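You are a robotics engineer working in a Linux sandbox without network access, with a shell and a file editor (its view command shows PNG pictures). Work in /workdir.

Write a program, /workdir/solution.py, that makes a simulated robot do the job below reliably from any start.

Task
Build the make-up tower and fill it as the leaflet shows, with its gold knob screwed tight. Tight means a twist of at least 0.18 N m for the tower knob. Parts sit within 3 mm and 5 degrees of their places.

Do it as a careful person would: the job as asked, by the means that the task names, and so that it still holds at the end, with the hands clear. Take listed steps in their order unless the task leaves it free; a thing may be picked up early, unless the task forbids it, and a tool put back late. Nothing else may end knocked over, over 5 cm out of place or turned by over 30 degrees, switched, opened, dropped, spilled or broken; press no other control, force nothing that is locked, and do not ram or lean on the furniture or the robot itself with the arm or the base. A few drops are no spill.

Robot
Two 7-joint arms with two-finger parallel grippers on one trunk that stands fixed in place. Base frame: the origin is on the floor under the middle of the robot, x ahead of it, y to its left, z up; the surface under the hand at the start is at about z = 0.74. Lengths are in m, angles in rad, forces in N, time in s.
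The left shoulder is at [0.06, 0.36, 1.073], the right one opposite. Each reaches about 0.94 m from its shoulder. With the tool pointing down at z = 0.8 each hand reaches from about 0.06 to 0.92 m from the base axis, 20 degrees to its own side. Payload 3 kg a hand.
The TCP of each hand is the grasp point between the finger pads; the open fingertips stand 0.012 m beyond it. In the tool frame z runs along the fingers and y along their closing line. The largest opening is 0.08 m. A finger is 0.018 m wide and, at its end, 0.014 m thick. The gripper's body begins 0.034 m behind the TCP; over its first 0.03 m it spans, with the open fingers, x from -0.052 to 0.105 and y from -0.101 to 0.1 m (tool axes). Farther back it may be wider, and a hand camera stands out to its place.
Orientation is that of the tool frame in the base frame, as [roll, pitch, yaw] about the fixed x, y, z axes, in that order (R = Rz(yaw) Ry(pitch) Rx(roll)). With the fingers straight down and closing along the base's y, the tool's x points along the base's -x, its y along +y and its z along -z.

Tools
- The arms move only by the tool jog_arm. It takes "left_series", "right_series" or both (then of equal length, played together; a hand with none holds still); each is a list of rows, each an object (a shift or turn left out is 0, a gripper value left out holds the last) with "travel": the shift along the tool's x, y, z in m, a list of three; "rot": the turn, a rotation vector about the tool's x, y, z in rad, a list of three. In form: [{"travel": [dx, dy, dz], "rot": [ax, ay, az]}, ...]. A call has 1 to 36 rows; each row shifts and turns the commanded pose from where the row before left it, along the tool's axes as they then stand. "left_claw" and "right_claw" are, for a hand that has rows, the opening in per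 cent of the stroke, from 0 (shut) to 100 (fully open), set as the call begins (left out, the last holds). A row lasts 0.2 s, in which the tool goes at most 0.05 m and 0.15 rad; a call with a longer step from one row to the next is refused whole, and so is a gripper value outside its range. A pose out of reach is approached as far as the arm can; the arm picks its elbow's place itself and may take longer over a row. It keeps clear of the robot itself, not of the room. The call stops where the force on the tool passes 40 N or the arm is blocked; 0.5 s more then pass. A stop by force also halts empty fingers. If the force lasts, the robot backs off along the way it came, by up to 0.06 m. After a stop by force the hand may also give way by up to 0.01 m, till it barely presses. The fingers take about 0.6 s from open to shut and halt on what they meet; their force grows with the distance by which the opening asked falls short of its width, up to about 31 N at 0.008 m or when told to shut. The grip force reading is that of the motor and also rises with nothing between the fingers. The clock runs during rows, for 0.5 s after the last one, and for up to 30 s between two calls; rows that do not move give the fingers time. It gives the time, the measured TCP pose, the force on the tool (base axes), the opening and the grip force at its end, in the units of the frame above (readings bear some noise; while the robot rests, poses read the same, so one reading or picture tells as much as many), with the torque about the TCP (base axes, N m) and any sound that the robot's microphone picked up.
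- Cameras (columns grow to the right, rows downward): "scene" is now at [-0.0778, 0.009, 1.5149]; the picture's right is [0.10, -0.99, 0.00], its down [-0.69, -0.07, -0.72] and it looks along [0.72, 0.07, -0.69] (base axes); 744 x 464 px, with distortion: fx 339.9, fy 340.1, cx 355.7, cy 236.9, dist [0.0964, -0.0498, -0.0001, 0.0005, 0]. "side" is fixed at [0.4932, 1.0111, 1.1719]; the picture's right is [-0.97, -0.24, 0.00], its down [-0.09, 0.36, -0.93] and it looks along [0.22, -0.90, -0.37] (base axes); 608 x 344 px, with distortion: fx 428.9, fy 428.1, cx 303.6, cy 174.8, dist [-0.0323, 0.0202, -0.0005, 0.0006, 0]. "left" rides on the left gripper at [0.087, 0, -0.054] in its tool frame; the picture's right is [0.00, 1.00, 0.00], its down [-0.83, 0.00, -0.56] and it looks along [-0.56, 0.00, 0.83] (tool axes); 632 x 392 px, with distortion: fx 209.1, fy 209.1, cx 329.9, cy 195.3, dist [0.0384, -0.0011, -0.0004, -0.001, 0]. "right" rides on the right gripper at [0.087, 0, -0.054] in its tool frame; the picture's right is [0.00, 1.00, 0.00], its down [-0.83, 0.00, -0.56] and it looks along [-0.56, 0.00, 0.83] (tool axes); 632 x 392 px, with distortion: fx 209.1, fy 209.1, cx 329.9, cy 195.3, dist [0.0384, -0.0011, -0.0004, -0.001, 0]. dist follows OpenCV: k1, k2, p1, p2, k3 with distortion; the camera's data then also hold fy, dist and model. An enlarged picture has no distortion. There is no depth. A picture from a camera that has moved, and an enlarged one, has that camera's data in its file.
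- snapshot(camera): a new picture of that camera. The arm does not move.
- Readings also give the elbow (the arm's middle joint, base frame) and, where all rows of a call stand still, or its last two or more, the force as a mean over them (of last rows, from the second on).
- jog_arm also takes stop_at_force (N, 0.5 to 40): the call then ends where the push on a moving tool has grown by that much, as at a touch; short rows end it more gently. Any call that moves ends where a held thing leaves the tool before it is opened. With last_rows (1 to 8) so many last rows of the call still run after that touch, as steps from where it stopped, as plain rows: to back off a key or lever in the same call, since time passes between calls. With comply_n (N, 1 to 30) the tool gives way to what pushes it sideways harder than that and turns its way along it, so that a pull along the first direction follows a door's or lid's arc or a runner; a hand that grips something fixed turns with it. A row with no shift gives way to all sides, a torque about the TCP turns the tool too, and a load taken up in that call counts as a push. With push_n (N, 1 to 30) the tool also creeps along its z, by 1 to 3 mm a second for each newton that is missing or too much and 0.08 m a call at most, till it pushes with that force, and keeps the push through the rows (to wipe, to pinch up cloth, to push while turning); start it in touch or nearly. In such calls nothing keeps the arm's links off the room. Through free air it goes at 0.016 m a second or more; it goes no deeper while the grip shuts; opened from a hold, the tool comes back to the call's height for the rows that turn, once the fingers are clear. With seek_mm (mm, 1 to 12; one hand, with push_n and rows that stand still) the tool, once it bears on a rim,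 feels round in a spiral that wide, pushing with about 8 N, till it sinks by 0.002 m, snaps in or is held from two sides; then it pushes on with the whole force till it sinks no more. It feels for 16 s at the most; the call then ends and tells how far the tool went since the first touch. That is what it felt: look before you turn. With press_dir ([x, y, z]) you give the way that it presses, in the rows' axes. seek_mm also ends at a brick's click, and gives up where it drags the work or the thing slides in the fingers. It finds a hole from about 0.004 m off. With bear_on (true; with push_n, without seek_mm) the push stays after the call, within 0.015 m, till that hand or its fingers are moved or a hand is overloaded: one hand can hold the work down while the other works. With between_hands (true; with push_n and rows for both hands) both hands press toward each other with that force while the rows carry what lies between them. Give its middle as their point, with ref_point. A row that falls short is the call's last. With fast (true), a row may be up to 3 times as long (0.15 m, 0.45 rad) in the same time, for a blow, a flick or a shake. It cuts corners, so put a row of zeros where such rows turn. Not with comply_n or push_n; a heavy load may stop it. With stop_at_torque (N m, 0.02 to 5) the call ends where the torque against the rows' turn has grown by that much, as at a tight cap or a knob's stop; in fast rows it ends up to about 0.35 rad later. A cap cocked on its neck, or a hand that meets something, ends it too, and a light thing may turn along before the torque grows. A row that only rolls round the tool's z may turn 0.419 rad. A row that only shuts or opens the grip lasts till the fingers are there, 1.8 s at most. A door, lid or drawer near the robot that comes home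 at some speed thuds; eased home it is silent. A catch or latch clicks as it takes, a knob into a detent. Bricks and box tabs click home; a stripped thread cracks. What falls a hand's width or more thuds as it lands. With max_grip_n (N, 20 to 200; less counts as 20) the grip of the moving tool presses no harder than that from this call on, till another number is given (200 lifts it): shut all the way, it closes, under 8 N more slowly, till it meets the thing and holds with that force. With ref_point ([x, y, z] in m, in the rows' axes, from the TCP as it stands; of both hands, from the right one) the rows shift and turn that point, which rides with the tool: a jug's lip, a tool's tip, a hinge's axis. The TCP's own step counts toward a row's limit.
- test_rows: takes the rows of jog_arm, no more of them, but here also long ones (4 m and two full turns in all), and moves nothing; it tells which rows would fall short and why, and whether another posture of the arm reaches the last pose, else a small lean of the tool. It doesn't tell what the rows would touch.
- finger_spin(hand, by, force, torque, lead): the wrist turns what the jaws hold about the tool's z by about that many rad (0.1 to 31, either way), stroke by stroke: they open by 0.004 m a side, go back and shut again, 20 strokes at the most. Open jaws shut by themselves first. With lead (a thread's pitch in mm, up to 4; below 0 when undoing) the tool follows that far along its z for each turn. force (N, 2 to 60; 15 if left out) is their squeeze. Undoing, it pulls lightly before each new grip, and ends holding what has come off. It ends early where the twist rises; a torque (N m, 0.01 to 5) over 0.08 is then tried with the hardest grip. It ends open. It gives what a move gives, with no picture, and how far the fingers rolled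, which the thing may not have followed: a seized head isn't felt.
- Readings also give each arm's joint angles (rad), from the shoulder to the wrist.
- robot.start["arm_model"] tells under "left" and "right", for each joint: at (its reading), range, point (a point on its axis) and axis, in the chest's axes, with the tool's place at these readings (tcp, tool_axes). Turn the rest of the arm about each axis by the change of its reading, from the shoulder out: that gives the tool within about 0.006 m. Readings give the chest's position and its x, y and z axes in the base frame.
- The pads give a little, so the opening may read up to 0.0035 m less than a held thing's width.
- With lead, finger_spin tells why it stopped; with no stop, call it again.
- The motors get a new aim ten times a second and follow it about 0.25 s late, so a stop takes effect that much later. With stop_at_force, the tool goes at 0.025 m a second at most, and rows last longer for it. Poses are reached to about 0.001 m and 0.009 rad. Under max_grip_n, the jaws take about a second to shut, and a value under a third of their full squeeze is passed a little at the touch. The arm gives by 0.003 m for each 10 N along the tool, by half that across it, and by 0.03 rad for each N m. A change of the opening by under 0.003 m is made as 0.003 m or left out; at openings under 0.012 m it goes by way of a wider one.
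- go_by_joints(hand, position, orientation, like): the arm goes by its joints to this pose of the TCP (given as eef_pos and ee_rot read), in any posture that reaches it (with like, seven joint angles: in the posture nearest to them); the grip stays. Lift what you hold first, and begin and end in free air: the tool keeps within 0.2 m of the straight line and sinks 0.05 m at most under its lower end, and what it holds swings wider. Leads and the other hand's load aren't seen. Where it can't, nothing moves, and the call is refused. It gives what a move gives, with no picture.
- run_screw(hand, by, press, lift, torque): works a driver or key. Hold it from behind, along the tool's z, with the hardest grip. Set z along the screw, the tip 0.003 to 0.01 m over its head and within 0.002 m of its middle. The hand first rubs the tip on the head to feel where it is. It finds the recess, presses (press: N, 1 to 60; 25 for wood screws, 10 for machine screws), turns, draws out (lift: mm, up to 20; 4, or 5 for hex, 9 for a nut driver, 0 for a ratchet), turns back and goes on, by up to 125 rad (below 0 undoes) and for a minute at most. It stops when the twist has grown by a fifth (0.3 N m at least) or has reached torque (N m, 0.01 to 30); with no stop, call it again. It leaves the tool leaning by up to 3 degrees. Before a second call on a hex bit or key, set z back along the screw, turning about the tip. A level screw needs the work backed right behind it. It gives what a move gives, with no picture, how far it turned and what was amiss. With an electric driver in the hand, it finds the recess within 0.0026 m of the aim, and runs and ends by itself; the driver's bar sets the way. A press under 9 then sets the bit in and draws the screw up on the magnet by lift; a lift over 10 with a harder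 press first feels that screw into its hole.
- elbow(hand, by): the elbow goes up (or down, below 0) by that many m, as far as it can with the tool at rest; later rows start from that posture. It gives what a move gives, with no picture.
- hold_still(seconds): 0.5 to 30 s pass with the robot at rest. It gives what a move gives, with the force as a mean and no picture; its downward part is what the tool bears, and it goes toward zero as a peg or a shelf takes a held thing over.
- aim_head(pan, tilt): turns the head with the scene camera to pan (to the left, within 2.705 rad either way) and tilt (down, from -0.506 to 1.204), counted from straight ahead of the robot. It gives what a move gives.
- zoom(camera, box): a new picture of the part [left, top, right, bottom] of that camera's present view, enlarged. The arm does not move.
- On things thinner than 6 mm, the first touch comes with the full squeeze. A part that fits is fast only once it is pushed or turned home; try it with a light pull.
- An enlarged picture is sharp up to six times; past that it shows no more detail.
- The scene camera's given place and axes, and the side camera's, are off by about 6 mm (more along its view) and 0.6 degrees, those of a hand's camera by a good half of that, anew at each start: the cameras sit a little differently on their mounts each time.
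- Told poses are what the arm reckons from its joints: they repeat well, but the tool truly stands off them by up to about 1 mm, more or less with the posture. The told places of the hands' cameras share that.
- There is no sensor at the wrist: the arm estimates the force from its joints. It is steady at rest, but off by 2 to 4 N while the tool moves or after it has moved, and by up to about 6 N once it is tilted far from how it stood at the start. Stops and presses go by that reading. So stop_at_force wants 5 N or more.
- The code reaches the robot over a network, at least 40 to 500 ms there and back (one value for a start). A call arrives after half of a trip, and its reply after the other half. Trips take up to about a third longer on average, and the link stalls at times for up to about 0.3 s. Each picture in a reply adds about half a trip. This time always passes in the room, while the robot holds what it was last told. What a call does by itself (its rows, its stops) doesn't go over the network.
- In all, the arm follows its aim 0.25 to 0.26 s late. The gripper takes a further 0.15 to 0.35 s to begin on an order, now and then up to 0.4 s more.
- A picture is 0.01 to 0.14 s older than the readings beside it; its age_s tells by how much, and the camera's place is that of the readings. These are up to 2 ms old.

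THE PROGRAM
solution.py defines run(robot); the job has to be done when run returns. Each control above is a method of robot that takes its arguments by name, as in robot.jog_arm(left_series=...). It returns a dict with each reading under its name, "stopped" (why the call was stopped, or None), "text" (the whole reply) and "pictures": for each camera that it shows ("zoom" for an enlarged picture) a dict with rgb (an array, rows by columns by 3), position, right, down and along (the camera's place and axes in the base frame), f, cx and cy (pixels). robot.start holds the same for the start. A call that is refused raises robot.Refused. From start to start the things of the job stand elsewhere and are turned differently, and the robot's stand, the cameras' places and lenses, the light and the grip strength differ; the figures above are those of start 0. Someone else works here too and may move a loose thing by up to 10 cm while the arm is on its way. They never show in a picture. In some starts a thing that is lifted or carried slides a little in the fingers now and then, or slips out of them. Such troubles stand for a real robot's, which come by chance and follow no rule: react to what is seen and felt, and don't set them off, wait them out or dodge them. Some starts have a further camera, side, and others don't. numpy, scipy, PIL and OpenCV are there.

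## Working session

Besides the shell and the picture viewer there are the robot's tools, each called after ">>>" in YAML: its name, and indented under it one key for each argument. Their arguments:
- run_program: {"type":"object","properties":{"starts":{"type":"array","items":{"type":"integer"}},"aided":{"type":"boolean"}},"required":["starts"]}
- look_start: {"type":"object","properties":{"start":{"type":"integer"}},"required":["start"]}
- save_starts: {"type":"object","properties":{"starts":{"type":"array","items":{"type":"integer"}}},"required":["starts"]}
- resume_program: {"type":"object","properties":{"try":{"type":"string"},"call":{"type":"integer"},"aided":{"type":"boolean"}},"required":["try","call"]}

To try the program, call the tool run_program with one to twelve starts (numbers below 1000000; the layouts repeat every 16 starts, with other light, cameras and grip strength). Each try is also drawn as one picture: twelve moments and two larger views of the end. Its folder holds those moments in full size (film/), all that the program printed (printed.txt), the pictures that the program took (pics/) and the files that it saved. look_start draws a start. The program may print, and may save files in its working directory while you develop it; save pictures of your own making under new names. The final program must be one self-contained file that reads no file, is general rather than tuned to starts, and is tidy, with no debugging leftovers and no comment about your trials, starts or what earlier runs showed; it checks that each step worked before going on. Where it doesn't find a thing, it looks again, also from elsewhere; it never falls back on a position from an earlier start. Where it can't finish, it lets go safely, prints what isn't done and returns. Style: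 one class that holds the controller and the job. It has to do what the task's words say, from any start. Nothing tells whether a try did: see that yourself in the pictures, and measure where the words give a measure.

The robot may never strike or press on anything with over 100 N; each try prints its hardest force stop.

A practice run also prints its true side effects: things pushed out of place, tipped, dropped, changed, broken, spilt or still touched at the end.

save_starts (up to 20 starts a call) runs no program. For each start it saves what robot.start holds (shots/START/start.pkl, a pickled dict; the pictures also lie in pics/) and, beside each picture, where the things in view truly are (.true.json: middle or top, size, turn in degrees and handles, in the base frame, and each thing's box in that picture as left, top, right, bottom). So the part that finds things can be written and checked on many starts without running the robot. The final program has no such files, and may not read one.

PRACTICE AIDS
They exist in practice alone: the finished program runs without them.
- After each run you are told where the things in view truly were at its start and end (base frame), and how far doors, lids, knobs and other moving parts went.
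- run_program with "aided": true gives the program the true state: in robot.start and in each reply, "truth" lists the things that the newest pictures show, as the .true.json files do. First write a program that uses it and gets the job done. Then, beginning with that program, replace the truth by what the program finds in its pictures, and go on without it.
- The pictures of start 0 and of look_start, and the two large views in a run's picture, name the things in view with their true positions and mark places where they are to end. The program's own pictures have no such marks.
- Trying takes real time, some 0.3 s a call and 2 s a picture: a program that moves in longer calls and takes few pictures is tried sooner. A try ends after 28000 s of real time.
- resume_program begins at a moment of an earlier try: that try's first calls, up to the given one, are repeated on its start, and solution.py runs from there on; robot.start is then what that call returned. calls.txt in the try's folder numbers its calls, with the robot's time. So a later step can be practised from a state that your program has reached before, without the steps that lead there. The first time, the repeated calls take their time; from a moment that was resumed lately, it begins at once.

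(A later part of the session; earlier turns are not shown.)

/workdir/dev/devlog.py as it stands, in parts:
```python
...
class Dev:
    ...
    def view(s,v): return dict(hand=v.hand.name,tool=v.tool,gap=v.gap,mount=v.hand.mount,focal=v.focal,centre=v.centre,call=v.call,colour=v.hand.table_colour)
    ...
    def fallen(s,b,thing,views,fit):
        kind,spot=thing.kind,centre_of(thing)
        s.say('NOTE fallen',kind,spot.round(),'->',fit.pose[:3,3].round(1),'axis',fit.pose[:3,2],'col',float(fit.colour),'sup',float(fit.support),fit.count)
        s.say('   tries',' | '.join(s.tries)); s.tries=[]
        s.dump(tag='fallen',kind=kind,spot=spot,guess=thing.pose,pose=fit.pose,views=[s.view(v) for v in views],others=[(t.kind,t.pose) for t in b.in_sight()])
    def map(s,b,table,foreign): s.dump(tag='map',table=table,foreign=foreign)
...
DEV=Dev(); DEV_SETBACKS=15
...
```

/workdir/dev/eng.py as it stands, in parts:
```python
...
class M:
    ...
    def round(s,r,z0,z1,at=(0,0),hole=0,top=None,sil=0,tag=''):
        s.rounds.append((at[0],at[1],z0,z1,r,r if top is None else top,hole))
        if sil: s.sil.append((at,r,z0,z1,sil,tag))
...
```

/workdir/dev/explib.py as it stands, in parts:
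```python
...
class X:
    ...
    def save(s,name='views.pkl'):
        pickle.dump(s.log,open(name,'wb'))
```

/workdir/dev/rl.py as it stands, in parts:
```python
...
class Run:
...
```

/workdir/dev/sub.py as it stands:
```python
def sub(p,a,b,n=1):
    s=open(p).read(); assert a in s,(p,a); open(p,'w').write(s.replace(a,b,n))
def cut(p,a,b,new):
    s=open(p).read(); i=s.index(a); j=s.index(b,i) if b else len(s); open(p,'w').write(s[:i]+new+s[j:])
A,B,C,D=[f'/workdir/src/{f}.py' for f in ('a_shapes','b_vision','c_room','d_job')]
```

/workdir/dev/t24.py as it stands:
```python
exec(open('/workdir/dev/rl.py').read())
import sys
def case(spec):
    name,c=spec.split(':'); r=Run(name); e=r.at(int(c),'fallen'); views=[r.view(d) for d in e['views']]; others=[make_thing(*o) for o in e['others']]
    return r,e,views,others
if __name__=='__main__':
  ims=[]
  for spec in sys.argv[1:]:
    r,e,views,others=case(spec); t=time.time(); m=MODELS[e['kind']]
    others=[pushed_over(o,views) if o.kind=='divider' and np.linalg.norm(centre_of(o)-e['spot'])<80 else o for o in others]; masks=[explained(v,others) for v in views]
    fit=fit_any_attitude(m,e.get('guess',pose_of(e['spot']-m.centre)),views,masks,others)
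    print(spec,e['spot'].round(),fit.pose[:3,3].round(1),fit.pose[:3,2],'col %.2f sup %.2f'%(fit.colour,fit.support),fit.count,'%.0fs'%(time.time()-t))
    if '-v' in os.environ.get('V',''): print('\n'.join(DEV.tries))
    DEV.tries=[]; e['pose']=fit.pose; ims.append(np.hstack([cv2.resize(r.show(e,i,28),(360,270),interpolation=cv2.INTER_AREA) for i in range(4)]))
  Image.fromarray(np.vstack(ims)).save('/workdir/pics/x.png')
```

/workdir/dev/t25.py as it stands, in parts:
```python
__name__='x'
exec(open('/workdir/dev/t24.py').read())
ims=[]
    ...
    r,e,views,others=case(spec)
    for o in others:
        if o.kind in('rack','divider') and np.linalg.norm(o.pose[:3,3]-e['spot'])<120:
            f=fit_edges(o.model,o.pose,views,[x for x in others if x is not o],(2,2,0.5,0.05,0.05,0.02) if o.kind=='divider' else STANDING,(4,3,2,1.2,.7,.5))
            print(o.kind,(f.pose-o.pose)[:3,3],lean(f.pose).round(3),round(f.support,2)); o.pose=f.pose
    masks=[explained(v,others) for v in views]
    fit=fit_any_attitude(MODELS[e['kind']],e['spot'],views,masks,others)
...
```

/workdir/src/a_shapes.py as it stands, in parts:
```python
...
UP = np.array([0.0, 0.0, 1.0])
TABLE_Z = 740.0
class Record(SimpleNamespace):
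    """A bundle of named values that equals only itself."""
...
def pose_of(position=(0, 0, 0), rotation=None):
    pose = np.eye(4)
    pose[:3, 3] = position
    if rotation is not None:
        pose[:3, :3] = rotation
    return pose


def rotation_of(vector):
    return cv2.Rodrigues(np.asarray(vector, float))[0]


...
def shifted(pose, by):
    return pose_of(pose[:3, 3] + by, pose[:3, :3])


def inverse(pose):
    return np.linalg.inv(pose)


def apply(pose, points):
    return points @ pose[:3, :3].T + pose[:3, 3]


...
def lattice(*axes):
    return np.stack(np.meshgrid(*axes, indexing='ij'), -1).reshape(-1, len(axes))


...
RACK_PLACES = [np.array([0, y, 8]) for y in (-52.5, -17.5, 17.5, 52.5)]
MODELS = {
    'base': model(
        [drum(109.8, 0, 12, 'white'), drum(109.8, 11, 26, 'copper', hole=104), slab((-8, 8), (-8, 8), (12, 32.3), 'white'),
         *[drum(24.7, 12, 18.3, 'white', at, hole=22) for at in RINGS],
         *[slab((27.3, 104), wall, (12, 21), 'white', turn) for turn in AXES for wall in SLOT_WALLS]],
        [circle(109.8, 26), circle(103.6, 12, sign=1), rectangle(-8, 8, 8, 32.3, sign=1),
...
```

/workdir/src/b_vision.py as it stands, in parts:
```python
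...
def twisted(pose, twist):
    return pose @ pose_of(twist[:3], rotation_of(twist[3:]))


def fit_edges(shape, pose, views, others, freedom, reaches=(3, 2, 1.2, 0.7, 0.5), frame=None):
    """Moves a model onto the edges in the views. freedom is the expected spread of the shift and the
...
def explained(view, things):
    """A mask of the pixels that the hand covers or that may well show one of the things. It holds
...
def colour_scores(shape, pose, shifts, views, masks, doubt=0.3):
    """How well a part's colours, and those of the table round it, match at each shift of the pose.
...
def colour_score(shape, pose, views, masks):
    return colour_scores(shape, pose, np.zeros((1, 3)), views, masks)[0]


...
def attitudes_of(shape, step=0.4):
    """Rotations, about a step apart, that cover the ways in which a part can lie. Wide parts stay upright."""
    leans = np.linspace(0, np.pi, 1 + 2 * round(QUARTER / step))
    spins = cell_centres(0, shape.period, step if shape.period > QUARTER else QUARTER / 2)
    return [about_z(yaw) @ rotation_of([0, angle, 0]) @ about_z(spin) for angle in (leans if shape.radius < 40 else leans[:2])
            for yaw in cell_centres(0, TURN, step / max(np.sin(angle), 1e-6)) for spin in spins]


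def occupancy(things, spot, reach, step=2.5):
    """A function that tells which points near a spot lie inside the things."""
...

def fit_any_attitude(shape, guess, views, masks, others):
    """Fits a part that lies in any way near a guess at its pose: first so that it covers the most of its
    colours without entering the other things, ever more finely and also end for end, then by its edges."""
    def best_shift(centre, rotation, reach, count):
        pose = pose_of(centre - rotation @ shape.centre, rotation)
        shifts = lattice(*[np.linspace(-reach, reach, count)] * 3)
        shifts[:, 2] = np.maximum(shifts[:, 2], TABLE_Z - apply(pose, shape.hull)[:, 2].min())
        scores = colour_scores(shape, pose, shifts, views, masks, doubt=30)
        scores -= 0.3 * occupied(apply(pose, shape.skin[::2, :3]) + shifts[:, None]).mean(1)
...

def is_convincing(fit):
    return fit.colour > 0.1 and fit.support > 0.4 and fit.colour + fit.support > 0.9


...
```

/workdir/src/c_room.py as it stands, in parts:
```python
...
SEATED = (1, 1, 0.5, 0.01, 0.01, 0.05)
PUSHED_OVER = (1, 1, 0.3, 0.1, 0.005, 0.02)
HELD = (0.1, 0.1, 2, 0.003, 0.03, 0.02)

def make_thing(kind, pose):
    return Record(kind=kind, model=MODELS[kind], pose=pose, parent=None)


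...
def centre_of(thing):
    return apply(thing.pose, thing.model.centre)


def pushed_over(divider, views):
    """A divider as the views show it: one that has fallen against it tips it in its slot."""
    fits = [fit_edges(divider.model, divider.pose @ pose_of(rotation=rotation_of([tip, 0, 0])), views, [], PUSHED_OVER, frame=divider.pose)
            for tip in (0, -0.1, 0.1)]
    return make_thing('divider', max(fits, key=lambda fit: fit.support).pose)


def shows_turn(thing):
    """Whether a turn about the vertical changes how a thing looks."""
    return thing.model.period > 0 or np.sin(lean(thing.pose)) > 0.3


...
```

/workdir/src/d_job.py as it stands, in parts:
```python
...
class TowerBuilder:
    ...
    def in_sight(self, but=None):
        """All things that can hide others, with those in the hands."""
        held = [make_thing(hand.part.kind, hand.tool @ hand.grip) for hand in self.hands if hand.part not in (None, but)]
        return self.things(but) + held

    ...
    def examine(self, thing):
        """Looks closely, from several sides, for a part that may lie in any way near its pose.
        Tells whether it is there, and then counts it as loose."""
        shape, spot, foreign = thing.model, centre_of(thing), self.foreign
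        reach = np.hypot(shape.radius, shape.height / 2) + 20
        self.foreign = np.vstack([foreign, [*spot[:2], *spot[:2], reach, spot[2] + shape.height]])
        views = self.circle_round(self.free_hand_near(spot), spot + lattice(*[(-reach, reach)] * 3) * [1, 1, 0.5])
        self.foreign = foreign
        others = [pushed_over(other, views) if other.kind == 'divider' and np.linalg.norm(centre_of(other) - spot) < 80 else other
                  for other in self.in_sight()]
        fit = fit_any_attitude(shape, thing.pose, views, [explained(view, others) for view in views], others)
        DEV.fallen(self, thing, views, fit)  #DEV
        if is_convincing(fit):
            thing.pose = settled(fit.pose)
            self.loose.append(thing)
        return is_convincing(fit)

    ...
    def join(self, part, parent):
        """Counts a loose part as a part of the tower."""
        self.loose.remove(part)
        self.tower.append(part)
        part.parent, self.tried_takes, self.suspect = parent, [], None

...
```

```bash
cd /workdir && cat > /tmp/p8.py <<'E'
exec(open('/workdir/dev/sub.py').read())
cut(B,"def fit_any_attitude(","def is_convincing(",'''def fit_freely(shape, poses, views, others, colour=lambda pose: 0):
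    """The best of the fits that begin at the poses, and then at poses a hop away from the best so far.
    colour gives what the colours say for a pose."""
    def fit_from(pose):
        freedom = (4, 4, 4, 0.1, 0.1, 0.2 * (shape.period > 0))
        fit = fit_edges(shape, pose, views, others, freedom, (3, 2, 2, 1.2, 0.7, 0.5), pose @ middle)
        fit.colour = colour(fit.pose)
        fit.merit = fit.colour + fit.support
        return fit

    middle = pose_of(UP * shape.height / 2)
    hops = [twisted(middle, sign * twist) @ inverse(middle) for sign in (-1, 1) for twist in np.diag([6, 6, 6, 0.2, 0.2, 0.2])]
    hops += [pose_of(UP * shape.height, np.diag([1, -1, -1]))] * (shape.radius < 40)
    best = max(map(fit_from, poses), key=lambda fit: fit.merit)
    for _ in range(4):
        DEV.tries.append(f'{best.pose[:3, 3].round()} {best.pose[:3, 2].round(2)} {best.colour:.2f} {best.support:.2f}')  #DEV
        fit = max((fit_from(best.pose @ hop) for hop in hops), key=lambda fit: fit.merit)
        if fit.merit < best.merit + 0.03:
            break
        best = fit
    return best


def fit_any_attitude(shape, guess, views, others):
    """Fits a part that lies in any way near a guess at its pose: first, ever more finely, so that
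    it covers the most of its colours without entering the other things, then by its edges."""
    def scores_at(pose, shifts, doubt):
        entering = occupied(apply(pose, shape.skin[::2, :3]) + shifts[:, None]).mean(1)
        return colour_scores(shape, pose, shifts, views, masks, doubt) - 6 * entering / (len(views) + doubt)

    def best_shift(centre, rotation, reach, count):
        pose = pose_of(centre - rotation @ shape.centre, rotation)
        shifts = lattice(*[np.linspace(-reach, reach, count)] * 3)
        shifts[:, 2] = np.maximum(shifts[:, 2], TABLE_Z - apply(pose, shape.hull)[:, 2].min())
        scores = scores_at(pose, shifts, 30)
        shift = shifts[scores.argmax()]
        return Record(score=scores.max(), pose=shifted(pose, shift), centre=centre + shift)

    def refined(start):
        for angle, axis in product((0.2, 0.1, 0.1, 0.05), np.eye(3)):
            start = max((best_shift(start.centre, rotation_of(turn * axis) @ start.pose[:3, :3], 20 * angle, 3)
                         for turn in (0, -angle, angle)), key=lambda option: option.score)
        return start

    spot, masks = apply(guess, shape.centre), [explained(view, others) for view in views]
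    occupied = occupancy(others, spot, shape.radius + 70)
    starts = sorted((best_shift(spot, rotation, 21, 7) for rotation in attitudes_of(shape)), key=lambda start: -start.score)
    poses = [guess, *[refined(start).pose for start in starts[:10]]]
    return fit_freely(shape, poses, views, others, lambda pose: scores_at(pose, np.zeros((1, 3)), 1.0)[0])


''')
cut(C,"def pushed_over(","def shows_turn(","")
sub(C,"PUSHED_OVER = (1, 1, 0.3, 0.1, 0.005, 0.02)\n","")
cut(D,"        others = [pushed_over(","        DEV.fallen(",'''        for other in self.loose:
            if other.kind == 'divider' and np.linalg.norm(centre_of(other) - spot) < 80:
                # One that fell against it may have tipped it in its slot.
                other.pose = fit_freely(other.model, [other.pose], views, self.in_sight(other)).pose
        fit = fit_any_attitude(shape, thing.pose, views, self.in_sight())
''')
cut('/workdir/dev/t24.py',"    others=[pushed_over","    print(spec",'''    for o in others:
        if o.kind=='divider' and np.linalg.norm(centre_of(o)-e['spot'])<80:
            f=fit_freely(o.model,[o.pose],views,[x for x in others if x is not o]); print('   nb',o.pose[:3,3].round(),f.pose[:3,3].round(1),f.pose[:3,2],round(f.support,2)); o.pose=f.pose
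    DEV.tries=[]; fit=fit_any_attitude(m,e.get('guess',pose_of(e['spot']-m.centre)),views,others)
''')
sub('/workdir/dev/t24.py',"print('\\n'.join(DEV.tries))","print('      ',' | '.join(DEV.tries))")
sub('/workdir/dev/t24.py',"save('/workdir/pics/x.png')","save('/workdir/pics/x%s.png'%os.environ.get('N',''))")
E
python /tmp/p8.py; export V=-v; N=1 python dev/t24.py 022_start1:{194,206,218,230,327} 021_start3:{362,374,386} > /tmp/o1.txt 2>&1 & N=2 python dev/t24.py 022_start2:{174,270,294,306,931} 022_start3:{179,241,371} > /tmp/o2.txt 2>&1; wait; cat /tmp/o1.txt /tmp/o2.txt | cut -c1-240
```

```text
Traceback (most recent call last):
  File "/workdir/dev/t24.py", line 13, in <module>
    DEV.tries=[]; fit=fit_any_attitude(m,e.get('guess',pose_of(e['spot']-m.centre)),views,others)
                      ~~~~~~~~~~~~~~~~^^^^^^^^^^^^^^^^^^^^^^^^^^^^^^^^^^^^^^^^^^^^^^^^^^^^^^^^^^^
  File "b_vision", line 481, in fit_any_attitude
  File "b_vision", line 445, in fit_freely
TypeError: can't multiply sequence by non-int of type 'numpy.bool'
Traceback (most recent call last):
  File "/workdir/dev/t24.py", line 12, in <module>
    f=fit_freely(o.model,[o.pose],views,[x for x in others if x is not o]); print('   nb',o.pose[:3,3].round(),f.pose[:3,3].round(1),f.pose[:3,2],round(f.support,2)); o.pose=f.pose
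  File "b_vision", line 445, in fit_freely
TypeError: can't multiply sequence by non-int of type 'numpy.bool'
```

```bash
cd /workdir && python - <<'E'
exec(open('/workdir/dev/sub.py').read())
sub(B,"    hops += [pose_of(UP * shape.height, np.diag([1, -1, -1]))] * (shape.radius < 40)\n","    hops.append(pose_of(UP * shape.height, np.diag([1, -1, -1])))\n")
E
export V=-v; N=1 python dev/t24.py 022_start1:{194,206,218,230,327} 021_start3:{362,374,386} > /tmp/o1.txt 2>&1 & N=2 python dev/t24.py 022_start2:{174,270,294,306,931} 022_start3:{179,241,371} > /tmp/o2.txt 2>&1; wait; cat /tmp/o1.txt /tmp/o2.txt | cut -c1-240
```

```text
022_start1:194 [718. 247. 757.] [701.4 269.1 748.7] [ 0.027 -0.991  0.13 ] col 0.67 sup 0.32 352 8s
       [701. 269. 749.] [ 0.03 -0.99  0.13] 0.67 0.32
   nb [651. 335. 749.] [650.8 335.2 749. ] [-0.002 -0.009  1.   ] 0.81
022_start1:206 [658. 260. 768.] [650.7 265.8 749.4] [-0.007 -0.222  0.975] col 0.50 sup 0.73 364 9s
       [651. 266. 749.] [-0.01 -0.22  0.97] 0.50 0.73
   nb [651. 335. 749.] [651.3 334.9 749.1] [-0.028  0.002  1.   ] 0.83
   nb [651. 266. 749.] [650.9 264.8 749.2] [-0.006 -0.194  0.981] 0.81
022_start1:218 [628. 306. 783.] [650.7 299.  749.3] [-0.005  0.207  0.978] col 0.32 sup 0.85 368 10s
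       [653. 308. 793.] [-0.13 -0.21 -0.97] 0.34 0.63 | [650. 299. 749.] [0.01 0.21 0.98] 0.33 0.80 | [651. 299. 749.] [-0.    0.21  0.98] 0.32 0.85
   nb [651. 335. 749.] [651.  334.8 748.5] [0.    0.004 1.   ] 0.88
   nb [651. 266. 749.] [650.5 266.5 749.2] [ 0.006 -0.238  0.971] 0.6
   nb [650. 299. 749.] [651.  298.8 748.8] [-0.003  0.209  0.978] 0.87
022_start1:230 [682. 307. 748.] [730.3 277.9 787.8] [-0.77  -0.537 -0.345] col 0.39 sup 0.33 339 10s
       [695. 252. 771.] [0.78 0.52 0.33] 0.37 0.31 | [730. 278. 788.] [-0.77 -0.54 -0.34] 0.39 0.33
022_start1:327 [707. 242. 756.] [711.6 222.5 750.5] [ 0.254  0.967 -0.034] col 0.81 sup 0.56 346 8s
       [712. 222. 750.] [ 0.25  0.97 -0.03] 0.81 0.56
   nb [683. 271. 748.] [683.4 269.8 749.3] [-0.015  0.208  0.978] 0.85
   nb [679. 305. 749.] [679.8 305.4 748.8] [-0.007  0.     1.   ] 0.84
021_start3:362 [661. 251. 756.] [677.7 242.2 749.8] [-0.06   0.671  0.739] col 0.75 sup 0.82 352 10s
       [678. 242. 750.] [-0.06  0.67  0.74] 0.75 0.82
   nb [683. 271. 748.] [682.  278.6 748.3] [-0.005  0.012  1.   ] 0.71
   nb [679. 305. 749.] [679.7 305.2 748.9] [-0.01   0.003  1.   ] 0.9
021_start3:374 [679. 260. 809.] [677.5 241.8 750.2] [-0.055  0.681  0.73 ] col 0.79 sup 0.85 302 9s
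       [677. 242. 750.] [-0.05  0.68  0.73] 0.79 0.85
   nb [683. 271. 748.] [683.2 269.7 749.2] [-0.019  0.212  0.977] 0.8
   nb [679. 305. 749.] [679.5 305.3 748.8] [0.002 0.003 1.   ] 0.86
021_start3:386 [708. 258. 751.] [677.6 242.4 749.8] [-0.073  0.668  0.74 ] col 0.75 sup 0.71 337 11s
       [678. 245. 750.] [-0.07  0.61  0.79] 0.73 0.51 | [677. 245. 752.] [-0.07  0.66  0.75] 0.71 0.56 | [678. 242. 750.] [-0.07  0.67  0.74] 0.75 0.71
   nb [673. 442. 748.] [672.7 442.  749.3] [-0.008 -0.     1.   ] 0.92
   nb [682. 408. 748.] [681.2 408.7 749.5] [ 0.054 -0.201  0.978] 0.93
022_start2:174 [669. 396. 785.] [681.2 408.6 749.6] [ 0.053 -0.199  0.979] col -0.38 sup 0.91 305 11s
       [683. 410. 759.] [-0.1  -0.18  0.98] -0.13 0.47 | [681. 409. 750.] [ 0.05 -0.2   0.98] -0.38 0.91
   nb [684. 400. 749.] [681.3 408.7 749.8] [ 0.053 -0.204  0.978] 0.87
022_start2:270 [718. 338. 750.] [695.6 351.5 742.8] [ 0.563 -0.826  0.018] col 0.86 sup 0.69 384 10s
       [696. 352. 743.] [ 0.56 -0.83  0.02] 0.86 0.69
   nb [684. 400. 749.] [683.5 401.4 748.6] [ 0.004 -0.04   0.999] 0.67
022_start2:294 [671. 404. 753.] [674.6 401.2 799.9] [ 0.11   0.155 -0.982] col 0.00 sup 0.38 359 9s
       [675. 401. 800.] [ 0.11  0.15 -0.98] 0.00 0.38
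   nb [684. 400. 749.] [684.  401.7 747.9] [-0.008 -0.049  0.999] 0.75
022_start2:306 [682. 418. 821.] [702.3 414.4 793.1] [-0.877 -0.182 -0.445] col 0.12 sup 0.43 327 8s
       [702. 414. 793.] [-0.88 -0.18 -0.45] 0.12 0.43
   nb [846. 452. 740.] [845.9 452.  740.9] [-0.003  0.002  1.   ] 0.94
022_start2:931 [878. 432. 771.] [845.9 452.  740.9] [-0.003  0.002  1.   ] col 0.12 sup 0.94 387 8s
       [847. 453. 741.] [0.03 0.03 1.  ] 0.01 0.51 | [846. 452. 741.] [-0.  0.  1.] 0.12 0.94
   nb [686. 236. 749.] [686.1 235.9 748.8] [ 0.007 -0.001  1.   ] 0.87
   nb [683. 271. 749.] [684.6 265.2 748.5] [-0.049 -0.083  0.995] 0.69
   nb [679. 305. 749.] [679.3 305.2 748.5] [-0.004  0.003  1.   ] 0.86
022_start3:179 [672. 287. 764.] [679.7 253.9 767.3] [-0.096  0.995 -0.027] col 0.65 sup 0.49 286 11s
       [680. 254. 767.] [-0.1   1.   -0.03] 0.65 0.49
   nb [686. 236. 749.] [686.1 235.5 749.1] [0.009 0.013 1.   ] 0.87
   nb [683. 270. 749.] [683.6 268.6 739.7] [-0.007 -0.035  0.999] 0.51
   nb [679. 305. 749.] [679.4 305.2 748.7] [-0.005  0.006  1.   ] 0.88
022_start3:241 [668. 287. 764.] [676.3 297.  759.9] [ 0.046 -0.964  0.263] col 0.73 sup 0.37 325 10s
       [676. 297. 760.] [ 0.05 -0.96  0.26] 0.73 0.37
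   nb [686. 236. 749.] [686.2 235.8 748.7] [0.007 0.    1.   ] 0.84
   nb [683. 271. 749.] [682.6 271.1 749.3] [ 0.029 -0.206  0.978] 0.85
022_start3:371 [690. 261. 760.] [679.1 288.5 748.8] [-0.004  0.003  1.   ] col 0.39 sup 0.91 363 10s
       [679. 289. 749.] [-0.  0.  1.] 0.39 0.91
```

```bash
cd /workdir && python - <<'E'
from PIL import Image
import numpy as np
a=np.array(Image.open('pics/x1.png')); b=np.array(Image.open('pics/x2.png'))
Image.fromarray(np.vstack([a[0:270],a[4*270:5*270],b[5*270:7*270]])).save('pics/x.png')
E
```

```text
(no output)
```

View /workdir/pics/x.png

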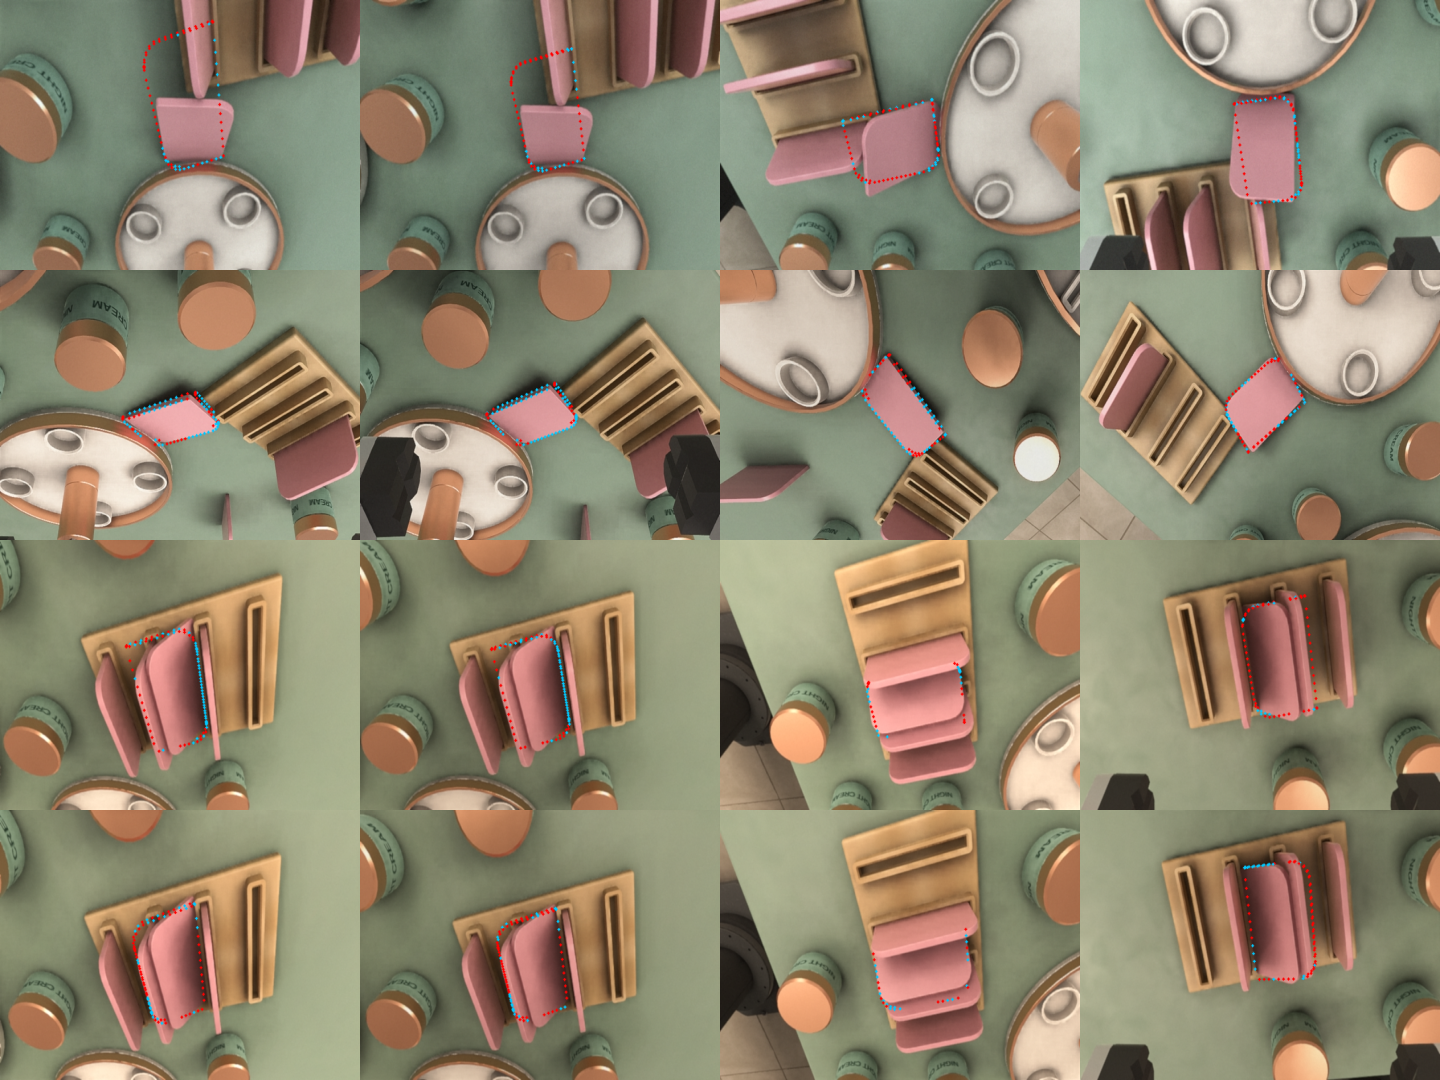

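```bash
cd /workdir && cat > dev/t27.py <<'E'
__name__='x'
exec(open('/workdir/dev/t24.py').read())
m=MODELS['divider']
TIPS=[pose_of(UP*6)@pose_of(rotation=rotation_of([t,0,0]))@pose_of(-UP*5.5) for t in (0,-.21,.21)]
def slots(views,others,tag):
    rack=[o for o in others if o.kind=='rack']
    if not rack: return
    rack=rack[0]; rest=[o for o in others if o.kind!='divider']
    nominal=[make_thing('divider',rack.pose@pose_of(p)) for p in RACK_PLACES]; out=[]
    for i,d in enumerate(nominal):
        oth=rest+nominal[:i]+nominal[i+1:]; masks=[explained(v,oth) for v in views]; row=[]
        for tip in TIPS:
            f=fit_edges(m,d.pose@tip,views,oth,(1.5,1,.5,.01,.005,.02),(2,1.2,.7),d.pose)
            row.append('%3.0f/%2.0f'%(100*colour_score(m,f.pose,views,masks),100*f.support))
        out.append(' '.join(row))
    print(tag,' | '.join(out))
for spec in sys.argv[1:]:
    name,c=spec.split(':'); r=Run(name)
    for c in c.split(','):
        e=[e for e in r.L if e['call']==int(c) and e['tag'] in('survey','fallen')][0]; views=[r.view(d) for d in e['views']]
        slots(views,[make_thing(*o) for o in e.get('others',e.get('loose'))],f'{name[2:]}:{c} {e["tag"][0]}{len(views):2}')
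E
python dev/t27.py 017_start34:42 017_start38:42 017_start40:42 017_start41:42 022_start2:45,131,174,226,270 > /tmp/o1.txt 2>&1 & python dev/t27.py 021_start0:351 021_start1:330 021_start2:254 021_start3:278,362 022_start1:206 022_start3:179,241,371 > /tmp/o2.txt 2>&1; wait; cat /tmp/o1.txt /tmp/o2.txt | cut -c1-200
```

```text
7_start34:42 s 4  33/89 -13/35 -34/61 |  34/96 -22/32 -31/68 |  19/93 -13/43 -13/48 |  22/94 -17/31   1/51
7_start38:42 s 4  35/88  -8/28 -36/63 |  35/94 -12/23 -16/62 |  25/97 -15/25  -5/36 |  31/89  19/13  12/30
Traceback (most recent call last):
  File "/workdir/dev/t27.py", line 20, in <module>
    e=[e for e in r.L if e['call']==int(c) and e['tag'] in('survey','fallen')][0]; views=[r.view(d) for d in e['views']]
      ~~~~~~~~~~~~~~~~~~~~~~~~~~~~~~~~~~~~~~~~~~~~~~~~~~~~~~~~~~~~~~~~~~~~~~~~^^^
IndexError: list index out of range
1_start0:351 s 4 -53/13 -41/37 -66/ 3 | -69/61 -59/44 -73/58 | -67/73 -33/48 -72/73 |  63/73  32/26  35/70
1_start1:330 s 4 -36/74 -50/56 -65/33 | -53/63 -53/69 -78/47 |  40/26  69/31  43/37 |  74/81  29/61  12/72
1_start2:254 s 4  36/93  33/38 -34/54 |  57/60  70/87  29/33 |   1/93 -29/37  -5/46 | -64/57 -72/29 -34/44
1_start3:278 s 4  76/89  43/37  38/44 |  58/46  65/82  70/42 |  57/92 -30/51   2/49 | -53/42 -77/37 -52/59
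1_start3:362 f 4 -81/22 -56/41 -90/25 |  50/32  76/85  43/20 |  53/83 -29/21 -17/30 | -83/19 -88/ 7 -69/28
2_start3:179 f 4  73/87  62/28  28/20 |  78/29  73/23  90/79 |  65/86 -10/25  31/32 | -74/33 -86/22 -77/21
2_start3:241 f 4  73/87  61/27  33/20 |  78/28  75/26  90/80 |  63/85 -17/22  42/31 | -73/35 -85/29 -78/15
2_start3:371 f 4  76/83  40/37  34/18 |  54/34 -22/26  81/86 | -78/19 -87/25 -52/29 | -83/22 -88/ 6 -74/28
```

```bash
cd /workdir && ls -la . src dev bak && wc -l src/*.py && cat build.py
```

```text
.:
total 156
drwxr-xr-x  9 agent agent   4096 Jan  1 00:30 .
drwxr-xr-x 22 root  root    4096 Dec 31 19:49 ..
drwxr-xr-x  5 agent agent   4096 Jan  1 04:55 bak
-rw-r--r--  1 agent agent    467 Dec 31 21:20 build.py
drwxr-xr-x  2 agent agent   4096 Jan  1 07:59 dev
-rw-r--r--  1 agent agent    639 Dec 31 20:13 mont.py
drwxr-xr-x  2 agent agent   4096 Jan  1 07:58 pics
drwxr-xr-x 74 agent agent   4096 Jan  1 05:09 runs
drwxr-xr-x 18 agent agent   4096 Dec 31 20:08 shots
-rw-r--r--  1 agent agent 111994 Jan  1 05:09 solution.py
drwxr-xr-x  2 agent agent   4096 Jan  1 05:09 src
drwxr-xr-x  3 agent agent   4096 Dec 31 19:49 start0

bak:
total 20
drwxr-xr-x 5 agent agent 4096 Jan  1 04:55 .
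drwxr-xr-x 9 agent agent 4096 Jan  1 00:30 ..
drwxr-xr-x 2 agent agent 4096 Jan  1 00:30 src_016
drwxr-xr-x 2 agent agent 4096 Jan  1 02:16 src_017b
drwxr-xr-x 2 agent agent 4096 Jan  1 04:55 src_021

dev:
total 1780
drwxr-xr-x 2 agent agent  4096 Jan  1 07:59 .
drwxr-xr-x 9 agent agent  4096 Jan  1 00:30 ..
-rw-r--r-- 1 agent agent  1887 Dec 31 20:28 base_fit.pkl
-rw-r--r-- 1 agent agent   176 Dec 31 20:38 data.py
-rw-r--r-- 1 agent agent  4741 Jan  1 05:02 devlog.py
-rw-r--r-- 1 agent agent  1632 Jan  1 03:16 dg.py
-rw-r--r-- 1 agent agent  1451 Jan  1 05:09 drops.py
-rw-r--r-- 1 agent agent  3327 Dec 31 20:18 e1.py
-rw-r--r-- 1 agent agent  1529 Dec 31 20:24 e2.py
-rw-r--r-- 1 agent agent  1374 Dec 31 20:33 e3.py
-rw-r--r-- 1 agent agent  1545 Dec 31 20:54 e4.py
-rw-r--r-- 1 agent agent  1197 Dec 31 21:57 e5.py
-rw-r--r-- 1 agent agent  1128 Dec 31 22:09 e6.py
-rw-r--r-- 1 agent agent  1001 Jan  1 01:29 e7.py
-rw-r--r-- 1 agent agent   985 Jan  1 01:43 e8.py
-rw-r--r-- 1 agent agent  6200 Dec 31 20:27 eng.py
-rw-r--r-- 1 agent agent  2588 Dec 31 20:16 explib.py
-rw-r--r-- 1 agent agent   664 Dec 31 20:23 g0.py
-rw-r--r-- 1 agent agent  3374 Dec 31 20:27 g1.py
-rw-r--r-- 1 agent agent  2030 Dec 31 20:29 g2.py
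-rw-r--r-- 1 agent agent  4426 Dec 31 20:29 g3.py
-rw-r--r-- 1 agent agent  2123 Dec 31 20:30 g4.py
-rw-r--r-- 1 agent agent  4666 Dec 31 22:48 lib.py
-rw-r--r-- 1 agent agent  7205 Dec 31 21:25 mounts.pkl
-rw-r--r-- 1 agent agent   801 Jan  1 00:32 off.py
-rw-r--r-- 1 agent agent  1411 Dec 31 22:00 rl.py
-rw-r--r-- 1 agent agent   306 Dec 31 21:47 sub.py
-rw-r--r-- 1 agent agent   939 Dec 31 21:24 t1.py
-rw-r--r-- 1 agent agent  1360 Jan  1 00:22 t10.py
-rw-r--r-- 1 agent agent   413 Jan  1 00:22 t11.py
-rw-r--r-- 1 agent agent   750 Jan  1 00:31 t12.py
-rw-r--r-- 1 agent agent   613 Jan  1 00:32 t13.py
-rw-r--r-- 1 agent agent  1188 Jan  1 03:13 t14.py
-rw-r--r-- 1 agent agent   978 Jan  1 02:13 t15.py
-rw-r--r-- 1 agent agent   865 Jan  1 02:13 t16.py
-rw-r--r-- 1 agent agent  1137 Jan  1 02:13 t17.py
-rw-r--r-- 1 agent agent  1289 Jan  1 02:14 t18.py
-rw-r--r-- 1 agent agent   772 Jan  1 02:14 t19.py
-rw-r--r-- 1 agent agent   533 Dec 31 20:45 t2.py
-rw-r--r-- 1 agent agent   555 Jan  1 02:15 t20.py
-rw-r--r-- 1 agent agent   679 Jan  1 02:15 t21.py
-rw-r--r-- 1 agent agent   960 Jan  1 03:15 t22.py
-rw-r--r-- 1 agent agent   723 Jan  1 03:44 t23.py
-rw-r--r-- 1 agent agent  1222 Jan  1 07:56 t24.py
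-rw-r--r-- 1 agent agent  1019 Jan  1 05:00 t25.py
-rw-r--r-- 1 agent agent   605 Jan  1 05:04 t26.py
-rw-r--r-- 1 agent agent  1165 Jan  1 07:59 t27.py
-rw-r--r-- 1 agent agent   842 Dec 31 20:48 t3.py
-rw-r--r-- 1 agent agent   861 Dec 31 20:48 t3b.py
-rw-r--r-- 1 agent agent  1548 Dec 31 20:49 t4.py
-rw-r--r-- 1 agent agent  1598 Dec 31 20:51 t5.py
-rw-r--r-- 1 agent agent  2695 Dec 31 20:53 t6.py
-rw-r--r-- 1 agent agent   488 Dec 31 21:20 t7.py
-rw-r--r-- 1 agent agent  1092 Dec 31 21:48 t8.py
-rw-r--r-- 1 agent agent   746 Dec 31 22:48 t9.py
-rw-r--r-- 1 agent agent   865 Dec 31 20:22 vm.py
-rw-r--r-- 1 agent agent 96312 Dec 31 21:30 world0.pkl
-rw-r--r-- 1 agent agent 96312 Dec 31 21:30 world1.pkl
-rw-r--r-- 1 agent agent 96312 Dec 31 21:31 world10.pkl
-rw-r--r-- 1 agent agent 96312 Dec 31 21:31 world11.pkl
-rw-r--r-- 1 agent agent 96312 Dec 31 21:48 world12.pkl
-rw-r--r-- 1 agent agent 96312 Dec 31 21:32 world13.pkl
-rw-r--r-- 1 agent agent 96312 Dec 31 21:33 world14.pkl
-rw-r--r-- 1 agent agent 96312 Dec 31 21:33 world15.pkl
-rw-r--r-- 1 agent agent 96312 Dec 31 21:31 world2.pkl
-rw-r--r-- 1 agent agent 96312 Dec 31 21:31 world3.pkl
-rw-r--r-- 1 agent agent 96312 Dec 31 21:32 world4.pkl
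-rw-r--r-- 1 agent agent 96148 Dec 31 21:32 world5.pkl
-rw-r--r-- 1 agent agent 96312 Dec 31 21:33 world6.pkl
-rw-r--r-- 1 agent agent 96312 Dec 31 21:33 world7.pkl
-rw-r--r-- 1 agent agent 96312 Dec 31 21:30 world8.pkl
-rw-r--r-- 1 agent agent 96312 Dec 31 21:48 world9.pkl

src:
total 116
drwxr-xr-x 2 agent agent  4096 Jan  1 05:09 .
drwxr-xr-x 9 agent agent  4096 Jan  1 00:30 ..
-rw-r--r-- 1 agent agent 14985 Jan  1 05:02 a_shapes.py
-rw-r--r-- 1 agent agent 26958 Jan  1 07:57 b_vision.py
-rw-r--r-- 1 agent agent 20196 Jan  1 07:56 c_room.py
-rw-r--r-- 1 agent agent 43945 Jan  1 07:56 d_job.py
   315 src/a_shapes.py
   519 src/b_vision.py
   381 src/c_room.py
   796 src/d_job.py
  2011 total
import sys,re
parts=[open(f'/workdir/src/{f}.py').read() for f in ('a_shapes','b_vision','c_room','d_job')]
s=''.join(parts)
if 'final' in sys.argv: s=''.join(l for l in s.splitlines(True) if not l.rstrip().endswith('#DEV'))
else:
    s+=open('/workdir/dev/devlog.py').read()
    for a in sys.argv[1:]: s+=(open(a).read() if a.endswith('.py') else a)+'\n'
compile(s,'solution.py','exec'); open('/workdir/solution.py','w').write(s); print(len(s.splitlines()),'lines')
```

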